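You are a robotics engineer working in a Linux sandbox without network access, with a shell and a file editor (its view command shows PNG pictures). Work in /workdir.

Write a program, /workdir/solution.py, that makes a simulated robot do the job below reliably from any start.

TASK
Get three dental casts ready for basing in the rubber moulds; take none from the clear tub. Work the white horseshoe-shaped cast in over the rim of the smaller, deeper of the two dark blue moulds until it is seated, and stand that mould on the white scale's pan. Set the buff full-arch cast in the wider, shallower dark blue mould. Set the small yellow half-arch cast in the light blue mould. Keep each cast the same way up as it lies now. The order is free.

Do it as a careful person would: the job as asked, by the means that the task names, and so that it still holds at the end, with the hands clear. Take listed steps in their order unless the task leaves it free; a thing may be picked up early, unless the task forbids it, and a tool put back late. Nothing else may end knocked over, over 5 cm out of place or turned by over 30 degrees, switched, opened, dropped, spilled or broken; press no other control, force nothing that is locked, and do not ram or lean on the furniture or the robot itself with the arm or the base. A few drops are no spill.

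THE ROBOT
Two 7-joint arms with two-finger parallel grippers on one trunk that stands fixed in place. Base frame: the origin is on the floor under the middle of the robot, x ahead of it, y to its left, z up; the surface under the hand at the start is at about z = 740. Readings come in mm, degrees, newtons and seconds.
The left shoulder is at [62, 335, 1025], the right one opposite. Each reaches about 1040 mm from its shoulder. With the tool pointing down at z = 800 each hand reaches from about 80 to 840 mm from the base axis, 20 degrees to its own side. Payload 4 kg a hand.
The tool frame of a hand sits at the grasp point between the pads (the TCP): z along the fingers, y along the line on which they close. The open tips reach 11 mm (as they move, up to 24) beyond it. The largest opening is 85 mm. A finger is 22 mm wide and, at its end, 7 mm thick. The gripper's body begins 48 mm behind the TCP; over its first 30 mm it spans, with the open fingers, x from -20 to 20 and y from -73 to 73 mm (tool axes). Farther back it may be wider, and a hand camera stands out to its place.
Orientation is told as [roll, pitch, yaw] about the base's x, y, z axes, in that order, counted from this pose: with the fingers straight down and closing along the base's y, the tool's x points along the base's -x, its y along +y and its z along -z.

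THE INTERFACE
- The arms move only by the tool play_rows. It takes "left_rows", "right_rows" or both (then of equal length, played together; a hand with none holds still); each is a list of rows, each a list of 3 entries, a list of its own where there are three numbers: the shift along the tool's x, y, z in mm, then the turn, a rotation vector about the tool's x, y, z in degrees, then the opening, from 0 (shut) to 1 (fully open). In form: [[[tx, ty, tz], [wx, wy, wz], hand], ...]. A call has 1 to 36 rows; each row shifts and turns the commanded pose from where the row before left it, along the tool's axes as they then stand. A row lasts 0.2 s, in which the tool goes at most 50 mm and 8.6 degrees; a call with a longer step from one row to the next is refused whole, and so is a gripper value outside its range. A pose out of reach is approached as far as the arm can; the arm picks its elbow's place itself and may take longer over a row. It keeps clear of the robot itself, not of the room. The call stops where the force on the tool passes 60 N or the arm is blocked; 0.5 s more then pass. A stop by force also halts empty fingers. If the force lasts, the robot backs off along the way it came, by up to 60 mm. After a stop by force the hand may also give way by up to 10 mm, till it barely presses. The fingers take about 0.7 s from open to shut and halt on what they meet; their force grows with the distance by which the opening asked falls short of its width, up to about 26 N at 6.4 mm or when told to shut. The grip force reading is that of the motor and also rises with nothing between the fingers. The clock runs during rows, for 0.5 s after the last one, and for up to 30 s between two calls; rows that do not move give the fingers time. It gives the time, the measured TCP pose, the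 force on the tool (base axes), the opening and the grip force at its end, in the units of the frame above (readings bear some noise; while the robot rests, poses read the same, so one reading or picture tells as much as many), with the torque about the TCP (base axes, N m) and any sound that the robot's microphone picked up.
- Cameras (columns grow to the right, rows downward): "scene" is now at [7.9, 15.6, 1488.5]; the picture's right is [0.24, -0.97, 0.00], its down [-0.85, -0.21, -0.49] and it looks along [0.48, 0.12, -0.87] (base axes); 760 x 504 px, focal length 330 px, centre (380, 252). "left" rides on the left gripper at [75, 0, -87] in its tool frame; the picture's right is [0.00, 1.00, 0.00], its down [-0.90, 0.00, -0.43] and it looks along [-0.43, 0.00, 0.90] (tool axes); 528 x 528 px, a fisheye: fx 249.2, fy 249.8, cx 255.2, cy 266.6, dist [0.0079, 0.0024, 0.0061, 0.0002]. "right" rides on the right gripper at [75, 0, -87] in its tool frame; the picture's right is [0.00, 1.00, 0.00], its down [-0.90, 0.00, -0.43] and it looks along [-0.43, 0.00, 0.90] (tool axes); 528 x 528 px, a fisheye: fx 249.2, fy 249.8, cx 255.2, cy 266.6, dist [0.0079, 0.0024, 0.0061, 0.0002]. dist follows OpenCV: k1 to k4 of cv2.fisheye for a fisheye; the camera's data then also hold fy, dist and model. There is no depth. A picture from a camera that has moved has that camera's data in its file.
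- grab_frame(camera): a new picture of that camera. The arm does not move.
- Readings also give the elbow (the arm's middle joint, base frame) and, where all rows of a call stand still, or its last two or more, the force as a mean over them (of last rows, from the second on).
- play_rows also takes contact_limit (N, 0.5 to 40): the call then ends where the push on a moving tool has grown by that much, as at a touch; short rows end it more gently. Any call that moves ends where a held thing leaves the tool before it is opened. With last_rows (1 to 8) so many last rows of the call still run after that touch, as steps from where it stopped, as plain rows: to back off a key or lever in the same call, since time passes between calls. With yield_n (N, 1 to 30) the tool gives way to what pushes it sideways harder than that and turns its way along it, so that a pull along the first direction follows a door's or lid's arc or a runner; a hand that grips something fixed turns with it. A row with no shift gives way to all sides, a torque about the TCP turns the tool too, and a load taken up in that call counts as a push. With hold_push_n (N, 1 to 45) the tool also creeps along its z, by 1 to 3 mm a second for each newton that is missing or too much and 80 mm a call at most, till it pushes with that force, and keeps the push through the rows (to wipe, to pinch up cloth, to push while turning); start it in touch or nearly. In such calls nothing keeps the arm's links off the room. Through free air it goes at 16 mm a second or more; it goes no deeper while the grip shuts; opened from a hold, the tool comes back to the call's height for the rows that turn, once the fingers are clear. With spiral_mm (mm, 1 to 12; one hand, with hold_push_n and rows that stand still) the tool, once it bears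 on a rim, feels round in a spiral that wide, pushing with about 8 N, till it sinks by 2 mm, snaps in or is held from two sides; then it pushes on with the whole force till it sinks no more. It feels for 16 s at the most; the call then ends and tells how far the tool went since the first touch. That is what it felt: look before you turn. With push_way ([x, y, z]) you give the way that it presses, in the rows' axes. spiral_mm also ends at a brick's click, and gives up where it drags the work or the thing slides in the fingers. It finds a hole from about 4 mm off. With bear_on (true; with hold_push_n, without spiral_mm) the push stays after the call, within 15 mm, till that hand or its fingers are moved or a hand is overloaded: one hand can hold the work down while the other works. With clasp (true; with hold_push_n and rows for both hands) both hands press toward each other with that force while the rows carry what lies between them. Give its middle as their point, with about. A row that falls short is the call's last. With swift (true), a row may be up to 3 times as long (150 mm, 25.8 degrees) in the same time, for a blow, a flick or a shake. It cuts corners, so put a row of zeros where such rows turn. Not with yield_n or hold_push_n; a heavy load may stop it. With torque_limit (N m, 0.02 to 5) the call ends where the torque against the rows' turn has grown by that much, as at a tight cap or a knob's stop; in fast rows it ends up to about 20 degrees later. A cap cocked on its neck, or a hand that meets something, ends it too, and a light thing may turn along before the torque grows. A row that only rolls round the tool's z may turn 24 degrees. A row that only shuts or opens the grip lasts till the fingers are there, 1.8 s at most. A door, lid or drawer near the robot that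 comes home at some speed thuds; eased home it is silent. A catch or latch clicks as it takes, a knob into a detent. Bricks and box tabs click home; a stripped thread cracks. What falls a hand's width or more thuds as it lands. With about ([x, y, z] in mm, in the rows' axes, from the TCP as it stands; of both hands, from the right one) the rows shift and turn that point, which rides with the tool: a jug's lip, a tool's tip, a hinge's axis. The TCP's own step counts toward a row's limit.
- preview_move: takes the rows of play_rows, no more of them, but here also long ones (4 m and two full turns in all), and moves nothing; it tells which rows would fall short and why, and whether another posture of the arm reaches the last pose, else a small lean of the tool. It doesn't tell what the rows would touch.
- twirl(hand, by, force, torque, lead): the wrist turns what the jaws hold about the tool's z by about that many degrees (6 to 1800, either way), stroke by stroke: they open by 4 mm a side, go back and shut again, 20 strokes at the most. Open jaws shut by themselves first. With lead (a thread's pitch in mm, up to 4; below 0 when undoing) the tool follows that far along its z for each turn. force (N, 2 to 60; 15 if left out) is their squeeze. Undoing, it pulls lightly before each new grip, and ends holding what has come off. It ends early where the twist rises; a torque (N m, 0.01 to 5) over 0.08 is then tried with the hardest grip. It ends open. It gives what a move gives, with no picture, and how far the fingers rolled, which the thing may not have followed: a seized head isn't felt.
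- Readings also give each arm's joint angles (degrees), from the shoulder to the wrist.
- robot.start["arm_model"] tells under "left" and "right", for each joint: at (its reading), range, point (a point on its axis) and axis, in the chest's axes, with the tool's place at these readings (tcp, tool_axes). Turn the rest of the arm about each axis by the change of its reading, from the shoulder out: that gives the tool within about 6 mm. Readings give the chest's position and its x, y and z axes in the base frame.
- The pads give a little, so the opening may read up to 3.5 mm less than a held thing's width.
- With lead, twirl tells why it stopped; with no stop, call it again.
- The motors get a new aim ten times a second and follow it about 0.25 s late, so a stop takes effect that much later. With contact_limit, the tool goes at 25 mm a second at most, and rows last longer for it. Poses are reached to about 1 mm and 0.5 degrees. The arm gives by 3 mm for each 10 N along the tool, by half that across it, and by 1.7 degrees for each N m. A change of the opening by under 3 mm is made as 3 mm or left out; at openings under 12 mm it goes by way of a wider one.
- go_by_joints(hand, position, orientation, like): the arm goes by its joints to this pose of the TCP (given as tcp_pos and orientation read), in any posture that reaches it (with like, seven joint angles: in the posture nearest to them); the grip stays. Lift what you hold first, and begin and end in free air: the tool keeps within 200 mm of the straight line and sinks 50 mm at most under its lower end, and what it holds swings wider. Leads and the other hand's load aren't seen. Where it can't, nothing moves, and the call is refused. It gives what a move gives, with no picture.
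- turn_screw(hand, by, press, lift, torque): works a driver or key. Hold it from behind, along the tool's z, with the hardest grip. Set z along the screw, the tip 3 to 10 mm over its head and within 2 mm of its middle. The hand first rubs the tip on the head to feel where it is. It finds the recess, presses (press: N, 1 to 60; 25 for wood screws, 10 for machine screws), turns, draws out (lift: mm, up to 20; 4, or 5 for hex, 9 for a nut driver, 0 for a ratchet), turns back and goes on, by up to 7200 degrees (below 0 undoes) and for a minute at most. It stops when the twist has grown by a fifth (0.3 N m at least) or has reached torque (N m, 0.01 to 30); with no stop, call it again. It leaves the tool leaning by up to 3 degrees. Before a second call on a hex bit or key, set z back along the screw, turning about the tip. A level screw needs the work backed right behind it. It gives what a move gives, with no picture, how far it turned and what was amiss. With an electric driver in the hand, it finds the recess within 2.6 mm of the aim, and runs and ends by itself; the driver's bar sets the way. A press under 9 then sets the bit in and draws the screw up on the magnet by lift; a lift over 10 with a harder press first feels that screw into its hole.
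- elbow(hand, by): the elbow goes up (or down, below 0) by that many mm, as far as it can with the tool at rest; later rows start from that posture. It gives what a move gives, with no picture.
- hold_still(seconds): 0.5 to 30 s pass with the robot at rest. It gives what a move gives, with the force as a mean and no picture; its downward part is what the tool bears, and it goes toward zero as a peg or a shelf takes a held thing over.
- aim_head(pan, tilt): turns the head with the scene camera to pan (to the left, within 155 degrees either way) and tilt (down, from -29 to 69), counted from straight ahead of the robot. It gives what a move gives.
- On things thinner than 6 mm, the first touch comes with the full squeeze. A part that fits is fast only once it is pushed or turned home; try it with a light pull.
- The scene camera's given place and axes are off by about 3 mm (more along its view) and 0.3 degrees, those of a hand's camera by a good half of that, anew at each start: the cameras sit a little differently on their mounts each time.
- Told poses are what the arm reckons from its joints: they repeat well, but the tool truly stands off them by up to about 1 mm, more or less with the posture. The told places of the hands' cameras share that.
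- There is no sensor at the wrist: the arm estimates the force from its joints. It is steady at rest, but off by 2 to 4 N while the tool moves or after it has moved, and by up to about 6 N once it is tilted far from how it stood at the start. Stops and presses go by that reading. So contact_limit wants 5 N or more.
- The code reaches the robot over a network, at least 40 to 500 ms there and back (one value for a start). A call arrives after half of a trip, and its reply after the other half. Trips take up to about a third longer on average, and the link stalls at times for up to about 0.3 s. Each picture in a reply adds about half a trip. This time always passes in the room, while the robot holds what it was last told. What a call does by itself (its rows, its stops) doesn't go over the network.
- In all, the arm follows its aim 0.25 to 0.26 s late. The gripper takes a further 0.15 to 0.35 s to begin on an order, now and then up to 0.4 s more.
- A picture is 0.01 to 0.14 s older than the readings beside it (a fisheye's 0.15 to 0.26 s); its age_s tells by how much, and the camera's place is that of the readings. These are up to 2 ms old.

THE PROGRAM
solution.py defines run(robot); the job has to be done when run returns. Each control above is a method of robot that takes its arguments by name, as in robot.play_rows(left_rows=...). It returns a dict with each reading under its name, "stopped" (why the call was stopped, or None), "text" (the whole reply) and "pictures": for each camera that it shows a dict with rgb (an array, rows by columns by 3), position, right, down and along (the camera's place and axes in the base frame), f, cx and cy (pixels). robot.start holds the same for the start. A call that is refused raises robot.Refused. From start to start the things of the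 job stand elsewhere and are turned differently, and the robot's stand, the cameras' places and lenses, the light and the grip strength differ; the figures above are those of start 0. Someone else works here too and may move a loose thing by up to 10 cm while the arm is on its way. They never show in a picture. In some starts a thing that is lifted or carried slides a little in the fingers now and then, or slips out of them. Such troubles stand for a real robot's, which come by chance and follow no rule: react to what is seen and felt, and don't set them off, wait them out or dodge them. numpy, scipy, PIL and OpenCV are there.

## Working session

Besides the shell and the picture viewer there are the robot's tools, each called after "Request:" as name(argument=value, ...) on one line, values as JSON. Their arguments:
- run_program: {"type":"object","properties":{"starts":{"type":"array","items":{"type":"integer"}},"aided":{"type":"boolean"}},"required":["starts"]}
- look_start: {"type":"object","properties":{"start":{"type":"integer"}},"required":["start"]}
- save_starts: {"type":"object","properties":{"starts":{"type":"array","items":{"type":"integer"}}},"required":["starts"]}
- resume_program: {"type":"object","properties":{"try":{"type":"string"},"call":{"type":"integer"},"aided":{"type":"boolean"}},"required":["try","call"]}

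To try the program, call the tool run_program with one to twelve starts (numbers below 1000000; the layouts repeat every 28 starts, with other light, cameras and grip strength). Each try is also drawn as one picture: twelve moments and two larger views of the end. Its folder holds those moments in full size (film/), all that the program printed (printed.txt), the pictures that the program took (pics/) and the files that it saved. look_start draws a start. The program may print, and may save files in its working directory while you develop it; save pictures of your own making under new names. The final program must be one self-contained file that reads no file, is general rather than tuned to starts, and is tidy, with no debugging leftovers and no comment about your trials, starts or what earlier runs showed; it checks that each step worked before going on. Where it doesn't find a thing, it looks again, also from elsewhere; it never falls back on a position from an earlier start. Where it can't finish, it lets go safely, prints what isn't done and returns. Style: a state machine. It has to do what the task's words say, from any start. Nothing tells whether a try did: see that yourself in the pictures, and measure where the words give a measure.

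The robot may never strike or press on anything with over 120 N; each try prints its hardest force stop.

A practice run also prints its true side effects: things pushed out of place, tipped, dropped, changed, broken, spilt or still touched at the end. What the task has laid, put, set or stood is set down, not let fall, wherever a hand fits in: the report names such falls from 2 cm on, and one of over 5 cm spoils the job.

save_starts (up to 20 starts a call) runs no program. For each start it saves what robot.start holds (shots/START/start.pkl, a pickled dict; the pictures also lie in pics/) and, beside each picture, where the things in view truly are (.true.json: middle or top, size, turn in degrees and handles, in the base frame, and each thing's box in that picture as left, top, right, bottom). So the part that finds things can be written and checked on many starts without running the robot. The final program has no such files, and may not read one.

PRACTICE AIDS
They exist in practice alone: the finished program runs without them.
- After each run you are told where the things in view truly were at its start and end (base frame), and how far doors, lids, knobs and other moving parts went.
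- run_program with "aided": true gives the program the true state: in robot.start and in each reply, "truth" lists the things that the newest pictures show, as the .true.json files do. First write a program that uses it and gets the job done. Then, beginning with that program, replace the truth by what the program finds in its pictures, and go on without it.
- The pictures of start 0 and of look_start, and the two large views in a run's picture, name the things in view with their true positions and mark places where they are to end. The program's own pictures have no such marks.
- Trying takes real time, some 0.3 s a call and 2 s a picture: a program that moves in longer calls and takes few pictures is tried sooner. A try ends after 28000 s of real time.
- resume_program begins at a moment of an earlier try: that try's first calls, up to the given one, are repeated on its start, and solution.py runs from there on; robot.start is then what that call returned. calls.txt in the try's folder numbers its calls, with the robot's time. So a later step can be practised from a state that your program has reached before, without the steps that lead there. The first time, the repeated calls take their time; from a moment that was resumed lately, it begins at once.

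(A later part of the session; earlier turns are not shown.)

View /workdir/view/a.png

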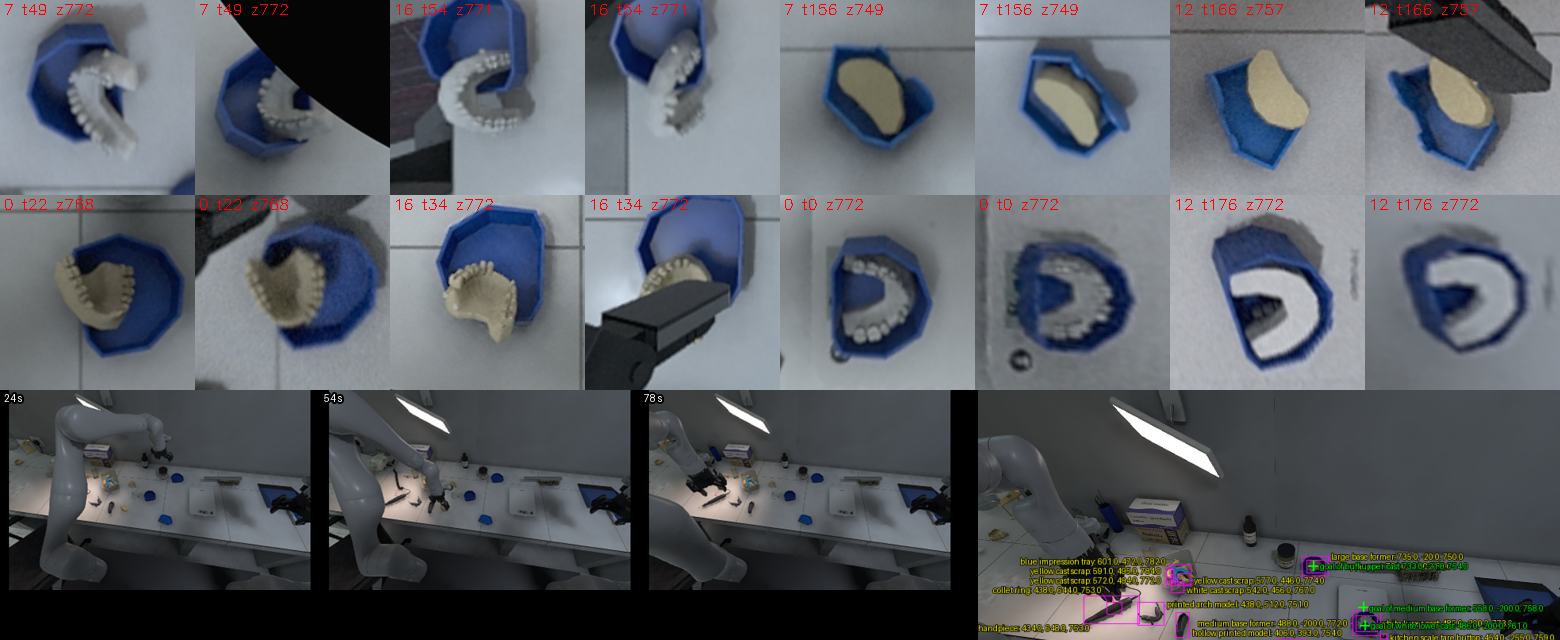

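```bash
cd /workdir && wc -l src/* && cat src/a_geom.py src/b_models.py
```

```text
   86 src/a_geom.py
  167 src/b_models.py
  207 src/c_vision.py
  274 src/d_bench.py
  135 src/e_arm.py
  190 src/f_plan.py
  342 src/g_job.py
 1401 total
"""Sets three dental casts in their rubber moulds and stands the deep mould on the scale.

Lengths are in mm and angles in degrees, in the robot's base frame.
A thing's pose is [x, y, z of its foot, yaw]; a hand's pose is [x, y, z of the TCP, heading, tilt].
"""
import copy
import functools
import itertools
from collections import Counter, namedtuple

import cv2
import numpy as np
from scipy.spatial.transform import Rotation

BENCH = 740.0


# ---------------------------------------------------------------- geometry

def wrap(angle):
    return (angle + 180.0) % 360.0 - 180.0


def unit(angle):
    return np.array([np.cos(np.radians(angle)), np.sin(np.radians(angle))])


def turn(points, angle):
    c, s = unit(angle)
    return np.asarray(points, float) @ np.array([[c, s], [-s, c]])


def bearing(vector):
    return np.degrees(np.arctan2(vector[1], vector[0]))


def gap(a, b):
    return float(np.hypot(a[0] - b[0], a[1] - b[1]))


def compose(frame, local):
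    """The pose that `local` has when it is told in `frame`."""
    return np.array([*(frame[:2] + turn(local[:2], frame[3])), frame[2] + local[2], wrap(frame[3] + local[3])])


def relative(frame, pose):
    """`pose` as told in `frame`."""
    return np.array([*turn(pose[:2] - frame[:2], -frame[3]), pose[2] - frame[2], wrap(pose[3] - frame[3])])


def raised(pose, by):
    pose = np.array(pose, float)
    pose[2] += by
    return pose


def at_height(points, z):
    return np.c_[np.asarray(points, float), np.full(len(points), float(z))]


def circle(x, y, radius, n=12):
    return np.array([x, y]) + radius * unit(np.arange(n) * 360.0 / n).T


def tool_axes(heading, tilt):
    """Tool axes as columns. The camera is on the side of `heading`; `tilt` leans the fingers that way."""
    (ch, sh), (ct, st) = unit(heading), unit(tilt)
    return np.array([[ch * ct, sh, ch * st], [sh * ct, -ch, sh * st], [st, 0.0, -ct]])


def tip_reach(opening):
    """How far the finger tips stand out beyond the TCP at this opening."""
    return np.sqrt(57.15 ** 2 - (opening / 2 - 5) ** 2) - 32.15


def project(pic, points):
    d = np.asarray(points, float) - np.asarray(pic['position'])
    x, y, z = (d @ np.asarray(pic[axis]) for axis in ('right', 'down', 'along'))
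    if pic.get('model') == 'fisheye':
        r = np.hypot(x, y) + 1e-9
        theta = np.arctan2(r, z)
        scale = theta * np.polyval([*pic['dist'][::-1], 1.0], theta ** 2) / r
    else:
        scale = 1.0 / np.maximum(z, 1e-3)
    return np.stack([pic['f'] * scale * x + pic['cx'], pic.get('fy', pic['f']) * scale * y + pic['cy']], -1)


# ---------------------------------------------------------------- the things of the job

# A hold: the point between the pads, the direction of closing, the heights of the finger tips and of the contact
# over the thing's foot, its width there, the opening to come in with, a cost, and the steepest tilt of the hand.
Hold = namedtuple('Hold', 'x y direction low touch width opening cost steepest', defaults=(0, 40))


class Shape:
    """A thing as convex parts in its own frame (z up from its foot), each drawn in one shade from -1 to 1."""

    def __init__(self, name, cue, outline, height, parts, least_score, floor=0.0, rim=0.0):
        self.name, self.cue, self.height, self.least_score = name, cue, height, least_score
        self.floor, self.rim = floor, rim
        self.outline = np.array(outline, float)
        self.bed = 0.96 * self.outline      # what is set in or on it has to lie within this
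        self.yaws = (0.0, 180.0)            # the middle of the yaws that it may have, and their spread
        self.holds = []
        self.silhouette = None              # how a cast shows inside a mould
        self.roll, self.tumbles = 0.0, []   # how far it has rolled over, and the other ways in which it can lie
        self.points = np.vstack([points for points, _ in parts])
        self.radius = float(np.linalg.norm(self.points[:, :2], axis=1).max())
        ends = np.cumsum([len(points) for points, _ in parts])
        self.parts = [(slice(end - len(points), end), shade) for end, (points, shade) in zip(ends, parts)]

    def placed(self, pose, points=None):
        points = self.points if points is None else points
        return np.c_[turn(points[:, :2], pose[3]), points[:, 2]] + pose[:3]

    def hull(self, pose):
        return self.placed(pose, prism(self.outline, 0, self.height))

    def spans(self, pose, polygon, points):
        """Whether all the points lie within that polygon of the thing at this pose."""
        local = turn(np.asarray(points)[:, :2] - pose[:2], -pose[3])
        return all(cv2.pointPolygonTest(polygon.astype(np.float32), point, False) > 0 for point in local.tolist())


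def prism(outline, low, high, taper=1.0):
    return np.vstack([at_height(np.array(outline) * taper, low), at_height(outline, high)])


def mirrored(half):
    half = np.array(half, float)
    return np.vstack([half, half[::-1] * [-1, 1]])


def dark_mould(name, half_rim, floor, height):
    rim = mirrored(half_rim)
    return Shape(name, 'blue', rim, height, [(prism(rim, 0, height, 0.925), 1)], 0.3, floor, height)


def light_mould():
    rim = np.array([(-45.5, 22.5), (-14.5, 34), (43, 7.5), (26, -30), (3, -33.5), (-37, -18)])
    parts = [(prism(rim, 0, 17, 0.94), 1)]
    along = unit(bearing(rim[2] - rim[1]))
    for middle, z, radius in ((48.5, 19, 15), (7, 18.5, 7)):
        disc = circle(middle, z, radius)
        ear = np.c_[rim[1] + disc[:, :1] * along, disc[:, 1]]
        parts.append((np.vstack([ear, ear + [*turn(3 * along, -90), 0]]), 1))
    return Shape('light blue mould', 'blue', rim, 33, parts, 0.3, 4, 17)


def cast(name, cue, outline, height, parts, least_score, solid):
    shape = Shape(name, cue, outline, height, parts, least_score)
    shape.silhouette = Shape(name, 'pale', outline, height, solid, 0.18)
    return shape


def overturned(shape, roll, ends):
    """The cast as it lies when it has rolled by this angle about its length, its +x side going down."""
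    points = np.vstack([shape.points, ends])
    points[:, ::2] = turn(points[:, ::2], -roll)
    points -= [(points[:, 0].min() + points[:, 0].max()) / 2, 0, points[:, 2].min()]
    outline = cv2.convexHull(points[:, :2].astype(np.float32))[:, 0]
    lying = Shape(shape.name, shape.cue, outline, points[:, 2].max(),
                  [(points[part], shade) for part, shade in shape.parts], shape.least_score)
    x, y, z = points[-2:].mean(0)
    width = np.ptp(points[:, 0])
    lying.roll = roll
    lying.holds = [Hold(x, y, bearing(points[-2] - points[-1]), 2.5, z, 65, 82),
                   Hold(0, 0, 0, 2.5, 9, width, width + 17, 2)]
    return lying


def buff_cast():
    foot = np.array([(-12, 28.5), (2.5, 27), (16, 18.5), (25.5, 1), (30, -18.5), (27, -28.5), (22.5, -29.5),
                     (16, -24.5), (7.5, -14), (-6.5, -20), (-14.5, -23.5), (-25.5, -18.5), (-30.5, -6), (-29, 8),
                     (-20.5, 21.5)])
    teeth = [(-20, -11, 24, 4.8), (-18.5, -3.5, 24.5, 4.8), (-17, 3.5, 24.5, 3.9), (-15, 8.5, 25, 3.4),
             (-10.5, 14, 25.5, 3), (-6.5, 15.5, 27, 2.5), (14.5, 7, 25.5, 3.5), (18, 2, 25.5, 3),
             (20.5, -4, 24.5, 3.4), (22.5, -9.5, 24.5, 3.4), (24, -17, 23.5, 4.8), (26, -24.5, 24.5, 4.3)]
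    parts = [(prism(foot[i], 0, 7), 1) for i in ([0, 1, 2, 3, 8, 12, 13, 14], [3, 4, 5, 6, 7, 8], [8, 9, 10, 11, 12])]
    parts += [(prism(circle(x, y, r, 8), 6, z), 1) for x, y, z, r in teeth]
    parts.append((np.vstack([prism(circle(x, y, 3, 8), 6, 17) for x, y in ((-6.5, 16.5), (4, 17), (14, 8))]), 1))
    return cast('buff cast', 'yellow', foot, 28, parts, 0.25, parts)


def yellow_cast():
    foot = np.array([(2, 32), (12, 26.5), (14, 17), (12.5, 0), (16, -24.5), (11, -31.5), (-1, -28.5), (-10, -18.5),
                     (-14.5, -9), (-17, 5.5), (-10.5, 24)])
    parts = [(prism(foot[i], 0, 10.5), 1) for i in ([0, 1, 2, 3, 9, 10], [3, 4, 5, 6, 7, 8, 9])]
    teeth = [(-6, 16.5, 20, 4.5), (-9, 1, 20.5, 4), (-6, -14.5, 21, 3)]
    parts.append((np.vstack([prism(circle(x, y, r, 8), 10, z) for x, y, z, r in teeth]), 1))
    shape = cast('yellow cast', 'yellow', foot, 22, parts, 0.25, parts)
    shape.tumbles = [overturned(shape, roll, at_height(foot[[0, 5]], 5)) for roll in (156, 80, -110)]
    return shape


def white_cast():
    """White on a white bench, so drawn by its shading: dark flanks, a bright base and bright crowns."""
    outer = mirrored([(31, 26), (32, 11.5), (29, -3.5), (23.5, -14), (12, -25.5)])
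    inner = mirrored([(19, 28.5), (16.5, 16.5), (13, 5), (9.5, -1.5), (7, -5)])
    teeth = [(-25, 14.5, 22, 5.8), (-23.6, 4, 22, 5.8), (-18.6, -3.7, 22, 3), (-13, -16.7, 22.5, 3),
             (-7.6, -20, 23, 2.3), (25.5, 15, 21.5, 5.8), (23.7, 4.7, 21.5, 5.8), (20, -3.3, 21, 3.4),
             (16.5, -9.4, 21, 3.4), (14, -15.7, 23.5, 3), (8.2, -19, 23, 2.3), (3.2, -21.3, 23.5, 2.3)]
    across = (outer - inner) / np.linalg.norm(outer - inner, axis=1)[:, None]
    ends = np.zeros_like(outer)
    ends[[0, -1], 1] = 3

    def band(a, b, low, high, shade):
        return [(prism(np.vstack([a[i:i + 2], b[i:i + 2]]), low, high), shade) for i in range(len(a) - 1)]

    parts = band(outer + 4 * across + ends, inner - 4 * across + ends, 0, 6.5, -0.7)
    parts += band(outer, inner, 8.5, 8.5, 0.85) + band(outer - 5.5 * across, inner + 4 * across, 14.5, 14.5, 0.15)
    parts += [(prism(circle(x, y, r, 8), z - 5, z - 2), -0.5) for x, y, z, r in teeth]
    parts += [(at_height(circle(x, y, r - 1, 8), z), 0.85) for x, y, z, r in teeth]
    solid = band(outer, inner, 0, 9, 1) + [(prism(circle(x, y, r, 8), 9, z), 1) for x, y, z, r in teeth]
    return cast('white cast', 'relief', np.vstack([outer + 2 * across, inner[::-1]]), 24, parts, 0.18, solid)


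def scale():
    """Known by its tare button and by its display, which is the origin and lies on the robot's side."""
    display = [(-30, -12), (30, -12), (30, 12), (-30, 12)]
    parts = [(at_height(display, 18), 0.8), (at_height(circle(55, 0, 9), 19), 1)]
    shape = Shape('scale', 'ink', mirrored([(85, -24), (85, 196)]), 18, parts, 0.32, 18, 18)
    shape.bed, shape.yaws = mirrored([(70, 34), (70, 174)]), (-90.0, 70.0)
    return shape


SURE = 1.3      # a score this many times a shape's least one leaves no doubt
WHITE, BUFF, YELLOW, LIGHT, SCALE = white_cast(), buff_cast(), yellow_cast(), light_mould(), scale()
DEEP = dark_mould('deep mould', [(25.5, 37.5), (38, 30.5), (41, -2), (24, -28), (0, -37)], 3, 28)
WIDE = dark_mould('wide mould', [(30, 44), (45, 36), (48, -2.5), (29, -33), (0, -44)], 4, 20)

MOULDS, CASTS = (LIGHT, WIDE, DEEP), (BUFF, YELLOW, WHITE)

WHITE.holds = [Hold(0, 12, 0, 14, 19, 61, 80), Hold(0, -16, 90, 2.5, 6, 32, 50, 3, 10)]
BUFF.holds = [Hold(-4, -1, 22, 13, 20, 52, 74), Hold(2, -16, -14, 14, 19, 60, 80, 0.2),
              Hold(4, -9, 150, 11.5, 18, 65, 84, 0.2), Hold(8.5, -3.5, 130, 12.5, 18, 63.5, 84, 0.4),
              Hold(-2, -5, 22, 2.5, 5, 56, 74), Hold(0, -11, 5, 2.5, 5, 59, 76), Hold(-3, -2, 42, 2.5, 5, 56, 74),
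              Hold(-4.5, 1, 60, 2.5, 5, 54, 74, 1.5)]
YELLOW.holds = [Hold(-1, 2, 0, 2.5, 5, 33, 50), Hold(6.5, 0, 98, 2.5, 5, 65, 82, 2)]
DEEP.holds = [Hold(0, 0, 90, 10, 25, 74.5, 85)]
PRESSES = [Hold(0, 4, 0, 22, 22, 42, 42), Hold(3, -20, 0, 23.5, 23.5, 12, 12)]

# A task: what goes onto what, and the seats (x, y, yaw, cost) at which it fits, in the target's frame.
Task = namedtuple('Task', 'thing target seats')
TASKS = [
    Task(YELLOW, LIGHT, [(-4.5, -1, 69, 0), (-3.5, 2, -130, 3)]),
    Task(BUFF, WIDE, [(0.5, 4, -170, 0), (-4, -0.5, 170, 0.5), (2.5, 3.5, -150, 0.5), (3, 2, -130, 1), (6, 3, -110, 1),
                      (7, 3, -90, 1), (-4, 5.5, 0, 1), (-4, 7.5, 30, 0.5), (-4, 7, 45, 0.5), (-3, 6, 70, 0.3),
                      (0, 2, 90, 0.5)]),
    Task(WHITE, DEEP, [(0, 1.8, 0, 0)]),
    Task(DEEP, SCALE, [(0, 104, yaw, 0) for yaw in range(-180, 180, 15)]),
]
```

```bash
cd /workdir && cat src/c_vision.py
```

```text
# ---------------------------------------------------------------- seeing

def hand_boxes(opening):
    """The fingers and the palm as boxes in the tool frame: (x, y, z) ranges."""
    tip, half = tip_reach(opening), opening / 2
    boxes = []
    for side in (1, -1):
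        boxes += [((-11, 11), (side * half, side * (half + 7)), (tip - 12, tip)),
                  ((-11, 11), (side * half, side * (half + 14)), (tip - 38, tip - 12)),
                  ((-20, 20), (side * (half - 4), side * (half + 31)), (tip - 70, tip - 42))]
    return boxes + [((-22, 22), (-50, 50), (-78, -58))]


def box_points(box, pitch):
    axes = [np.linspace(a, b, int(abs(b - a) / pitch) + 2) for a, b in box]
    return np.stack(np.meshgrid(*axes), -1).reshape(-1, 3)


class Photo:
    """A picture with the mask of what is neither the robot's own hand nor outside the lens."""

    def __init__(self, pic, arm=None):
        self.pic = pic
        self.eye = np.array(pic['position'], float)
        self.rgb = pic['rgb'].astype(np.float32)
        self.clear = np.zeros(self.rgb.shape[:2], np.uint8)
        if arm is None:
            self.clear[3:-3, 3:-3] = 255
            return
        cv2.circle(self.clear, (round(pic['cx']), round(pic['cy'])), round(1.12 * pic['f']), 255, -1)
        self.clear[round(pic['cy'] + 0.56 * pic['f']):] = 0
        for box in hand_boxes(arm.width):
            corners = project(pic, arm.tcp + box_points(box, 12) @ arm.axes.T)
            cv2.fillConvexPoly(self.clear, cv2.convexHull(corners.round().astype(np.int32)), 0)
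        self.clear = cv2.erode(self.clear, np.ones((7, 7), np.uint8))

    def cover(self, points):
        hull = cv2.convexHull(project(self.pic, points).clip(-2000, 3000).round().astype(np.int32))
        return cv2.fillConvexPoly(np.zeros_like(self.clear), hull, 255)

    def masked(self, mask):
        photo = copy.copy(self)
        photo.clear = self.clear & mask
        return photo

    def within(self, points):
        """The same photo with only the solid that these points span left clear."""
        return self.masked(self.cover(points))

    def without(self, points):
        """The same photo with the solid that these points span masked out."""
        return self.masked(~cv2.dilate(self.cover(points), np.ones((9, 9), np.uint8)))


class Patch:
    """A square of a photo, resampled as it falls on a level plane: columns along x, rows along y."""

    def __init__(self, photo, middle, z, half, density):
        self.eye, self.z, self.density = photo.eye, z, density
        self.size = int(2 * half * density)
        self.corner = np.array(middle[:2], float) - half
        x, y = np.meshgrid(*(c + np.arange(self.size) / density for c in self.corner))
        uv = project(photo.pic, np.stack([x, y, np.full_like(x, z)], -1)).astype(np.float32)
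        self.rgb = cv2.remap(photo.rgb, uv, None, cv2.INTER_CUBIC).clip(1, 255)
        self.clear = cv2.remap(photo.clear, uv, None, cv2.INTER_NEAREST).astype(np.float32) / 255
        depth = self.eye[2] - z
        spread = (x - self.eye[0]) ** 2 + (y - self.eye[1]) ** 2 + depth ** 2
        self.weight = (self.clear * photo.pic['f'] * depth / spread).astype(np.float32)

    def blur(self, image, mm):
        return cv2.GaussianBlur(image, (0, 0), mm * self.density)

    def mean(self, image, mm):
        """The local mean over the clear pixels."""
        return self.blur(image * self.clear, mm) / (self.blur(self.clear, mm) + 1e-4)

    def cue(self, kind):
        """How much each pixel speaks for a colour, for print or for a raised detail: -1 to 1."""
        light = np.log(self.rgb.mean(2))
        if kind == 'relief':
            return np.tanh((self.mean(light, 0.5) - self.mean(light, 2.5)) / 0.06)
        if kind == 'ink':
            paper = cv2.morphologyEx(self.mean(light, 1.5), cv2.MORPH_CLOSE, np.ones((int(40 * self.density),) * 2))
            return np.clip((paper - self.mean(light, 0.7) - 0.11) / 0.07, -1, 1)
        r, g, b = cv2.split(self.blur(self.rgb, 0.5))
        blue, yellow = (b - r) / (b + r + 10), (g - b) / (g + b + 10)
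        if kind == 'cyan':
            return np.clip(((g - r) / (g + r + 10) - 0.17) / 0.08, -1, 1)
        if kind == 'pale':
            return np.clip((0.2 - blue) / 0.15, -1, 1)
        grey = (np.abs(blue) < 0.2) & (self.clear > 0)
        if grey.sum() < 50:
            grey = np.ones_like(grey)
        if kind == 'blue':
            return np.clip((blue - np.median(blue[grey]) - 0.15) / 0.1, -1, 1)
        return np.clip((yellow - np.median(yellow[grey]) - 0.06) / 0.05, -1, 1)

    def pixels(self, points):
        ray = points - self.eye
        spot = self.eye[:2] + ray[:, :2] * ((self.z - self.eye[2]) / ray[:, 2])[:, None]
        return (spot - self.corner) * self.density

    def draw(self, shape, pose):
        """The shape at pose (x, y, z of its foot, yaw) as this patch would show it."""
        pixels = (16 * self.pixels(shape.placed(pose))).round().astype(np.int32)
        image = np.full((self.size, self.size), 128, np.uint8)
        for part, shade in shape.parts:
            cv2.fillConvexPoly(image, cv2.convexHull(pixels[part]), int(128 + 127 * shade), cv2.LINE_AA, 4)
        return image.astype(np.float32) - 128

    def edges(self, image):
        return image - self.blur(image, 3.0)


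def climb(merit, start, steps, halvings=3):
    """Pattern search for the greatest merit."""
    best, value = np.array(start, float), merit(start)
    for scale_down in range(halvings + 1):
        for _ in range(12):
            before = value
            for move in np.diag(steps)[np.nonzero(steps)] / 2 ** scale_down:
                for trial in (best + move, best - move):
                    trial_value = merit(trial)
                    if trial_value > value:
                        best, value = trial, trial_value
                        break
            if value == before:
                break
    return best


def best_views(shape, photos, pose):
    """The photos, three at most, that show a thing at this place most sharply."""
    z = pose[2] + 0.6 * shape.height
    views = [(float(Patch(photo, pose, z, shape.radius + 15, 0.2).weight.mean()), photo) for photo in photos]
    views.sort(key=lambda view: -view[0])
    return [photo for weight, photo in views[:3] if weight > 0.4 * views[0][0]]


def locate(shape, photo, guess, shift, swing=None, density=1.5, free_height=False):
    """Fits the shape within `shift` mm and `swing` degrees of the guess. Gives its pose and a score up to 1."""
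    guess = np.array(guess, float)
    if swing is None:
        guess[3], swing = shape.yaws
    margin = int(shift * density)
    half = shape.radius + 0.6 * shape.height + 8 + shift
    patch = Patch(photo, guess, guess[2] + 0.6 * shape.height, half, density)
    cue = patch.cue(shape.cue)
    cue = (cue - patch.mean(cue, 8.0)) * patch.weight
    field = patch.edges(cue)

    def merit(pose):
        return float(np.vdot(patch.draw(shape, pose), field))

    starts = []
    core = np.s_[margin:patch.size - margin]
    for yaw in guess[3] + np.arange(-swing, swing + 1, min(7.5, 350 / shape.radius)):
        pose = np.array([*guess[:3], yaw])
        _, value, _, where = cv2.minMaxLoc(cv2.matchTemplate(field, patch.draw(shape, pose)[core, core], cv2.TM_CCORR))
        pose[:2] += (np.array(where) - margin) / density
        starts.append((value, pose))
    starts.sort(key=lambda start: -start[0])
    rivals = [pose for _, pose in starts if abs(wrap(pose[3] - starts[0][1][3])) > 25][:1]
    fits = [climb(merit, pose, [1.0, 1.0, 0.0, 3.0]) for pose in [starts[0][1]] + rivals]
    pose = max(fits, key=merit)
    if free_height:
        ray = (pose[:3] + [0, 0, 0.6 * shape.height] - patch.eye)
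        ray = np.append(ray / ray[2], 0.0)
        fits = [climb(merit, pose + dz * ray, [0.5, 0.5, 0.0, 1.0], 1) for dz in np.arange(-10, 10.1, 2)]
        pose = max(fits, key=lambda fit: merit(fit) * (1 - abs(fit[2] - guess[2]) / 60))
    pose[3] = wrap(pose[3])
    drawn = patch.edges(patch.draw(shape, pose))
    seen = max(np.vdot(np.abs(drawn), patch.weight), 0.4 * np.abs(drawn).sum() * patch.weight.max(), 1e-6)
    return pose, float(np.vdot(drawn, cue) / seen)


def roughness(shape, photo, pose):
    """The contrast of the fine detail within a yellowish thing's outline."""
    patch = Patch(photo, pose, pose[2] + 0.6 * shape.height, shape.radius + 16, 1.5)
    red, _, blue = cv2.split(patch.blur(patch.rgb, 1.0))
    patch.clear *= cv2.erode(((patch.draw(shape, pose) > 100) & (red > blue)).astype(np.uint8), np.ones((7, 7)))
    light = np.log(patch.rgb.mean(2))
    detail = patch.mean(light, 0.7) - patch.mean(light, 2.0)
    return float(np.sqrt(np.vdot(detail ** 2, patch.clear) / (patch.clear.sum() + 1)))


def recognise(shape, photo, guess, shift):
    """Fits each way in which the thing can lie, and gives the best with its pose and score."""
    upright = shape, *locate(shape, photo, guess, shift)
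    if not shape.tumbles:
        return upright
    teeth_in_view = np.clip(3 * (roughness(shape, photo, upright[1]) - 0.035), -0.08, 0.08)
    rival = max(((lying, *locate(lying, photo, guess, shift)) for lying in shape.tumbles), key=lambda fit: fit[2])
    return rival if rival[2] > upright[2] + teeth_in_view else upright


def identify(shape, photos, guess):
    """Looks for the shape around the guess in the photos that show that place best, and averages what they tell."""
    views = best_views(shape, photos, guess)
    fits = [locate(shape, photo, guess, 30, density=0.75) for photo in views[:2]]
    pose, score = max(fits, key=lambda fit: fit[1], default=(np.array(guess, float), 0.0))
    if score < shape.least_score or len(views) == 1:
        return pose, score
    fits = sorted((locate(shape, photo, pose, 10, 5) for photo in views), key=lambda fit: -fit[1])
    offsets = [relative(pose, fit) for fit, score in fits if score >= 0.7 * fits[0][1]] or [np.zeros(4)]
    return compose(pose, np.mean(offsets, 0)), (fits[0][1] + fits[1][1]) / 2
```

```bash
cd /workdir && cat src/d_bench.py
```

```text
class Chart:
    """Several photos fused into one plan of the bench, to pick out places worth a closer comparison."""

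    MIDDLE, HALF, DENSITY = (640.0, 120.0), 520.0, 0.5

    def __init__(self, photos, z, strip=slice(None)):
        self.patches = [Patch(photo, self.MIDDLE, z, self.HALF, self.DENSITY) for photo in photos]
        self.on_bench = np.zeros_like(self.patches[0].clear)
        self.on_bench[:, strip] = 1
        self.grid = self.patches[0]
        self.blue = self.fuse(lambda patch: patch.cue('blue').clip(0, 1))
        self.yellow = self.fuse(lambda patch: patch.cue('yellow').clip(0, 1))
        self.light = self.fuse(self.brightness)

    @classmethod
    def cells(cls, points):
        """The (column, row) of the plan for each point."""
        cells = (np.asarray(points)[..., :2] - cls.MIDDLE + cls.HALF) * cls.DENSITY
        return cells.round().astype(np.int32).clip(0, int(2 * cls.HALF * cls.DENSITY) - 1)

    def fuse(self, measure):
        weights = [patch.weight ** 2 for patch in self.patches]
        return sum(measure(patch) * w for patch, w in zip(self.patches, weights)) / (sum(weights) + 1e-3)

    @staticmethod
    def brightness(patch):
        light = patch.rgb.mean(2)
        return light / np.percentile(light[patch.weight >= 0.3 * patch.weight.max()], 65)

    @staticmethod
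    def corners(patch):
        """Strong where the shading changes in every direction, as on teeth, and not along lines."""
        light = np.log(patch.rgb.mean(2))
        light = np.clip(patch.mean(light, 1.5) - patch.mean(light, 6), -0.15, 0.15)
        return np.sqrt(cv2.cornerMinEigenVal(light, 9).clip(0))

    @staticmethod
    def green(patch):
        r, g, b = cv2.split(patch.blur(patch.rgb, 2))
        tint = np.log(g / np.sqrt(r * b))
        return (tint - patch.mean(tint, 40)).clip(0, 0.06) * patch.cue('ink').clip(0, 1)

    def peaks(self, field, spread, floor, count):
        field, found = self.grid.blur((field * self.on_bench).astype(np.float32), spread), []
        while len(found) < count:
            _, value, _, where = cv2.minMaxLoc(field)
            if value <= floor:
                break
            found.append(self.grid.corner + np.array(where) / self.DENSITY)
            cv2.circle(field, where, int(45 * self.DENSITY), 0, -1)
        return found

    def spots(self, shape):
        if shape.cue == 'blue':
            return self.peaks(self.blue, 20, 0.15, 10)
        if shape.cue == 'yellow':
            return self.peaks(self.yellow, 14, 0.2, 10)
        marked = np.maximum(np.maximum(self.yellow, self.blue), self.light < 0.5)
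        plain = 1 - cv2.dilate(marked.astype(np.float32), np.ones((5, 5)))
        if shape is SCALE:
            return self.peaks(self.fuse(self.green) * plain, 14, 0.001, 6)
        return self.peaks(self.fuse(self.corners) * plain, 16, 0.0, 10)


class Terrain:
    """Heights over the bench, also widened by two margins, and the cost of running points into them."""

    MARGINS = ((0, 40.0), (6, 6.0), (14, 1.5))
    # The bench lamp: left of this y and above this z it leans out from the wall, by up to so much.
    LAMP_SIDE, LAMP_LOW, LAMP_REACH = 245.0, 955.0, 162.0

    def __init__(self, heights, wall):
        discs = [cv2.getStructuringElement(cv2.MORPH_ELLIPSE, (2 * int(mm * Chart.DENSITY) + 1,) * 2)
                 for mm, _ in self.MARGINS]
        self.layers = np.dstack([cv2.dilate(heights, disc) for disc in discs]) + BENCH
        self.weights = np.array([weight for _, weight in self.MARGINS])
        self.wall = wall

    def under(self, points):
        columns, rows = Chart.cells(points).T
        return self.layers[rows, columns]

    def covers(self, points):
        """Whether any of the points is over something other than the bare bench."""
        return bool((self.under(points)[:, 1] > BENCH).any())

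    def clash(self, points):
        tops = self.under(points)
        depth = np.clip((tops - points[:, 2:] + 2) / 10, 0, 1) * (tops > BENCH)
        x, y, z = points.T
        lamp = (y > self.LAMP_SIDE) & (x > self.wall - np.minimum(0.75 * (z - self.LAMP_LOW), self.LAMP_REACH))
        return float(self.weights @ (depth.max(0) + 0.02 * depth.sum(0))) + 100.0 * lamp.any()


class Room:
    """What is known of the bench: the poses of the job's things and the clutter around them."""

    TUB_RADIUS, TUB_HEIGHT = 88.0, 70.0

    def __init__(self):
        self.poses = {}
        self.lying = {shape: shape for shape in (SCALE, *MOULDS, *CASTS)}   # which way up each was last seen
        self.ruled_out = []
        self.tub = self.clutter = self.strip = None

    def study(self, photos):
        """Finds the clutter, and every thing of the job that the photos show."""
        self.strip = self.find_strip(Chart(photos, BENCH))
        self.tub = self.find_tub(Chart(photos, BENCH + 40, self.strip))
        self.clutter = self.carve(photos)
        self.clutter[:, :self.strip.start + 3] = 0
        self.clutter[:, self.strip.stop:] = 1000
        if self.tub is not None:
            cv2.circle(self.clutter, Chart.cells(self.tub).tolist(), int(self.TUB_RADIUS * Chart.DENSITY),
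                       self.TUB_HEIGHT, -1)
        chart, known = Chart(photos, BENCH + 15, self.strip), self.poses
        seated = {task.thing: relative(known[task.target], known[task.thing]) for task in TASKS if self.in_place(task)}
        self.poses = {}
        for group in ((SCALE,), MOULDS, CASTS):
            for task in TASKS:
                if task.thing in group and task.target in MOULDS and task.target in self.poses:
                    if self.spot_inside(task, photos) and task.thing in seated:
                        self.poses[task.thing] = compose(self.poses[task.target], seated[task.thing])
            fits = [(score / shape.least_score, shape, pose) for shape in group if shape not in self.poses
                    for pose, score in self.candidates(shape, photos, chart, known.get(shape))]
            for _, shape, pose in sorted(fits, key=lambda fit: -fit[0]):
                if shape not in self.poses and self.vacant(shape, pose):
                    self.poses[shape] = pose

    def candidates(self, shape, photos, chart, last_seen=None):
        spots = chart.spots(shape) + ([] if last_seen is None else [last_seen[:2]])
        fits = [identify(lying, photos, [*spot, self.footing(shape, spot), 0.0])
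                for spot in spots if not self.in_tub(spot) for lying in (shape, *shape.tumbles)]
        return [(pose, score) for pose, score in fits if score > SURE * shape.least_score and not self.in_tub(pose)
                and not any(shape is wrong and gap(pose, where) < 20 for wrong, where in self.ruled_out)]

    def spot(self, shape, photo):
        """Measures a thing in a close photo, also if it has been moved a little. Tells whether it was there."""
        guess = self.poses[shape]
        lying, pose, score = recognise(shape, photo, guess, 16)
        if score < SURE * shape.least_score:
            fits = [fit for fit in self.candidates(shape, [photo], Chart([photo], BENCH + 15, self.strip), guess)
                    if self.vacant(shape, fit[0]) and gap(fit[0], guess) < 135]
            if not fits:
                return False
            rough = max(fits, key=lambda fit: fit[1])[0]
            lying, pose, score = recognise(shape, photo, [*rough[:2], self.footing(shape, rough), 0.0], 10)
        if score > shape.least_score:
            self.lying[shape] = lying
            self.shift(shape, pose)
        return score > shape.least_score

    def spot_inside(self, task, photos):
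        """Measures a cast against the blue of its mould. Tells whether it was there."""
        mould, silhouette = task.target, task.thing.silhouette
        for photo in best_views(mould, photos, self.poses[mould])[:2]:
            frame, _ = locate(mould, photo, self.poses[mould], 10, 5)
            mouth = mould.placed(frame, at_height(0.88 * mould.outline, mould.rim))
            pose, score = locate(silhouette, photo.within(mouth), raised(frame, mould.floor), 16)
            if score > silhouette.least_score:
                self.poses[task.thing] = compose(self.poses[mould], relative(frame, pose))
                return True
        return False

    def shift(self, shape, pose):
        """Notes a thing's new pose; what stands in or on it goes along."""
        for rider in self.riders(shape):
            self.poses[rider] = compose(pose, relative(self.poses[shape], self.poses[rider]))
        self.poses[shape] = pose

    def riders(self, shape):
        direct = [task.thing for task in TASKS if task.target is shape and self.in_place(task)]
        return direct + [rider for thing in direct for rider in self.riders(thing)]

    def in_place(self, task):
        if task.thing not in self.poses or task.target not in self.poses or self.lying[task.thing].roll:
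            return False
        pose, base = self.poses[task.thing], self.poses[task.target]
        level = abs(pose[2] - base[2] - task.target.floor) < 2
        return level and task.target.spans(base, task.target.bed, task.thing.hull(pose))

    def props(self, shape):
        """The moulds, or the scale, that this thing lies partly in or on."""
        points = shape.hull(self.poses[shape])
        bases = (SCALE,) + (MOULDS if shape in CASTS else ())
        return tuple(base for base in bases if base in self.poses
                     and any(base.spans(self.poses[base], 0.96 * base.outline, [point]) for point in points))

    def in_tub(self, point):
        return self.tub is not None and gap(point, self.tub) < self.TUB_RADIUS

    def vacant(self, shape, pose):
        group = MOULDS if shape in MOULDS else CASTS if shape in CASTS else ()
        return all(gap(pose, self.poses[other]) > 30 for other in group if other is not shape and other in self.poses)

    def footing(self, shape, point):
        """The height at which this thing would stand at that place."""
        z = BENCH
        for base in () if shape is SCALE else (SCALE,) + (MOULDS if shape in CASTS else ()):
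            if base in self.poses and base.spans(self.poses[base], base.outline, [point]):
                z = max(z, self.poses[base][2] + base.floor)
        return z

    @staticmethod
    def find_tub(chart):
        """The tub is the one heap of yellow scraps with something light blue among them."""
        cyan = chart.fuse(lambda patch: patch.cue('cyan').clip(0, 1))
        yellow, cyan = chart.grid.blur(chart.yellow, 35), chart.grid.blur(cyan, 35)
        heap = chart.peaks(yellow * ((cyan > 0.08 * yellow) & (cyan < 0.8 * yellow)), 10, 0.25, 1)
        return heap[0] if heap else None

    @staticmethod
    def find_strip(chart):
        """The plan's columns from the bench's front edge to the wall: both are long, straight steps in brightness."""
        (near, right), (middle, left), (far, _) = Chart.cells([(180, -250), (640, 420), (1080, 0)])
        light = cv2.medianBlur(np.log(chart.light[right:left] + 0.05).astype(np.float32), 5)
        rise = np.median(light[:, 6:] - light[:, :-6], axis=0)
        return slice(near + 3 + int(rise[near:middle].argmax()), middle + 3 + int(rise[middle:far].argmin()))

    @staticmethod
    def carve(photos):
        """A cell counts as filled up to the height at which all photos still show something dark and not blue."""
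        heights = np.zeros((int(Chart.HALF * Chart.DENSITY),) * 2, np.float32)
        grounded = None
        for z in (18, 30, 42, 54, 66, 80, 95, 115, 135):
            dark, seen = 0.0, 0.0
            for photo in photos:
                patch = Patch(photo, Chart.MIDDLE, BENCH + z - 7, Chart.HALF, Chart.DENSITY / 2)
                red, blue, top = patch.rgb[..., 0], patch.rgb[..., 2], patch.rgb.max(2)
                around = cv2.medianBlur(top.astype(np.uint8), 45)
                dark += ((top < 0.66 * around) & (blue - red < 0.35 * blue + 6)) * patch.clear
                seen += patch.clear
            grounded = dark > 0.45 * seen if grounded is None else grounded
            filled = cv2.medianBlur((grounded & (dark > 0.81 * seen) & (seen >= 2)).astype(np.uint8), 3)
            for contour in cv2.findContours(filled, cv2.RETR_EXTERNAL, cv2.CHAIN_APPROX_SIMPLE)[0]:
                if 6 < cv2.contourArea(contour):
                    cv2.fillPoly(heights, [cv2.convexHull(contour) if z > 42 else contour], z)
        return cv2.resize(heights, None, fx=2, fy=2, interpolation=cv2.INTER_NEAREST)

    def heights(self, *left_out):
        heights = self.clutter.copy()
        for shape, pose in self.poses.items():
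            if shape is not SCALE:
                near = cv2.circle(np.zeros_like(heights), Chart.cells(pose).tolist(),
                                  int(shape.radius * Chart.DENSITY), 1, -1)
                heights[(near > 0) & (heights < 45)] = 0
        left_out += tuple(rider for shape in left_out if shape is not SCALE for rider in self.riders(shape))
        for shape, pose in self.poses.items():
            if shape not in left_out:
                cover = cv2.fillConvexPoly(np.zeros_like(heights), cv2.convexHull(Chart.cells(shape.hull(pose))), 1)
                heights = np.maximum(heights, cover * np.float32(pose[2] + shape.height - BENCH))
        return heights

    def terrain(self, *left_out):
        return Terrain(self.heights(*left_out), Chart.MIDDLE[0] - Chart.HALF + self.strip.stop / Chart.DENSITY)

    def free_spots(self, thing, arms, count):
        """Clear places on the bench to set a thing down for a new grip, best first."""
        bare = (self.heights(thing) == 0).astype(np.uint8)
        bare[:, :self.strip.start] = 0
        clearance = cv2.distanceTransform(bare, cv2.DIST_L2, 5) / Chart.DENSITY
        ranked = []
        for point in itertools.product(range(360, 700, 20), range(-160, 340, 20)):
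            column, row = Chart.cells(point)
            if clearance[row, column] > thing.radius + 20:
                reach = max(gap(point, arm.shoulder) for arm in arms)
                ranked.append((min(clearance[row, column], 100) - 0.25 * abs(reach - 660), point))
        spots = []
        for _, point in sorted(ranked, reverse=True):
            if all(gap(point, spot) > 70 for spot in spots):
                spots.append(point)
        return spots[:count]
```

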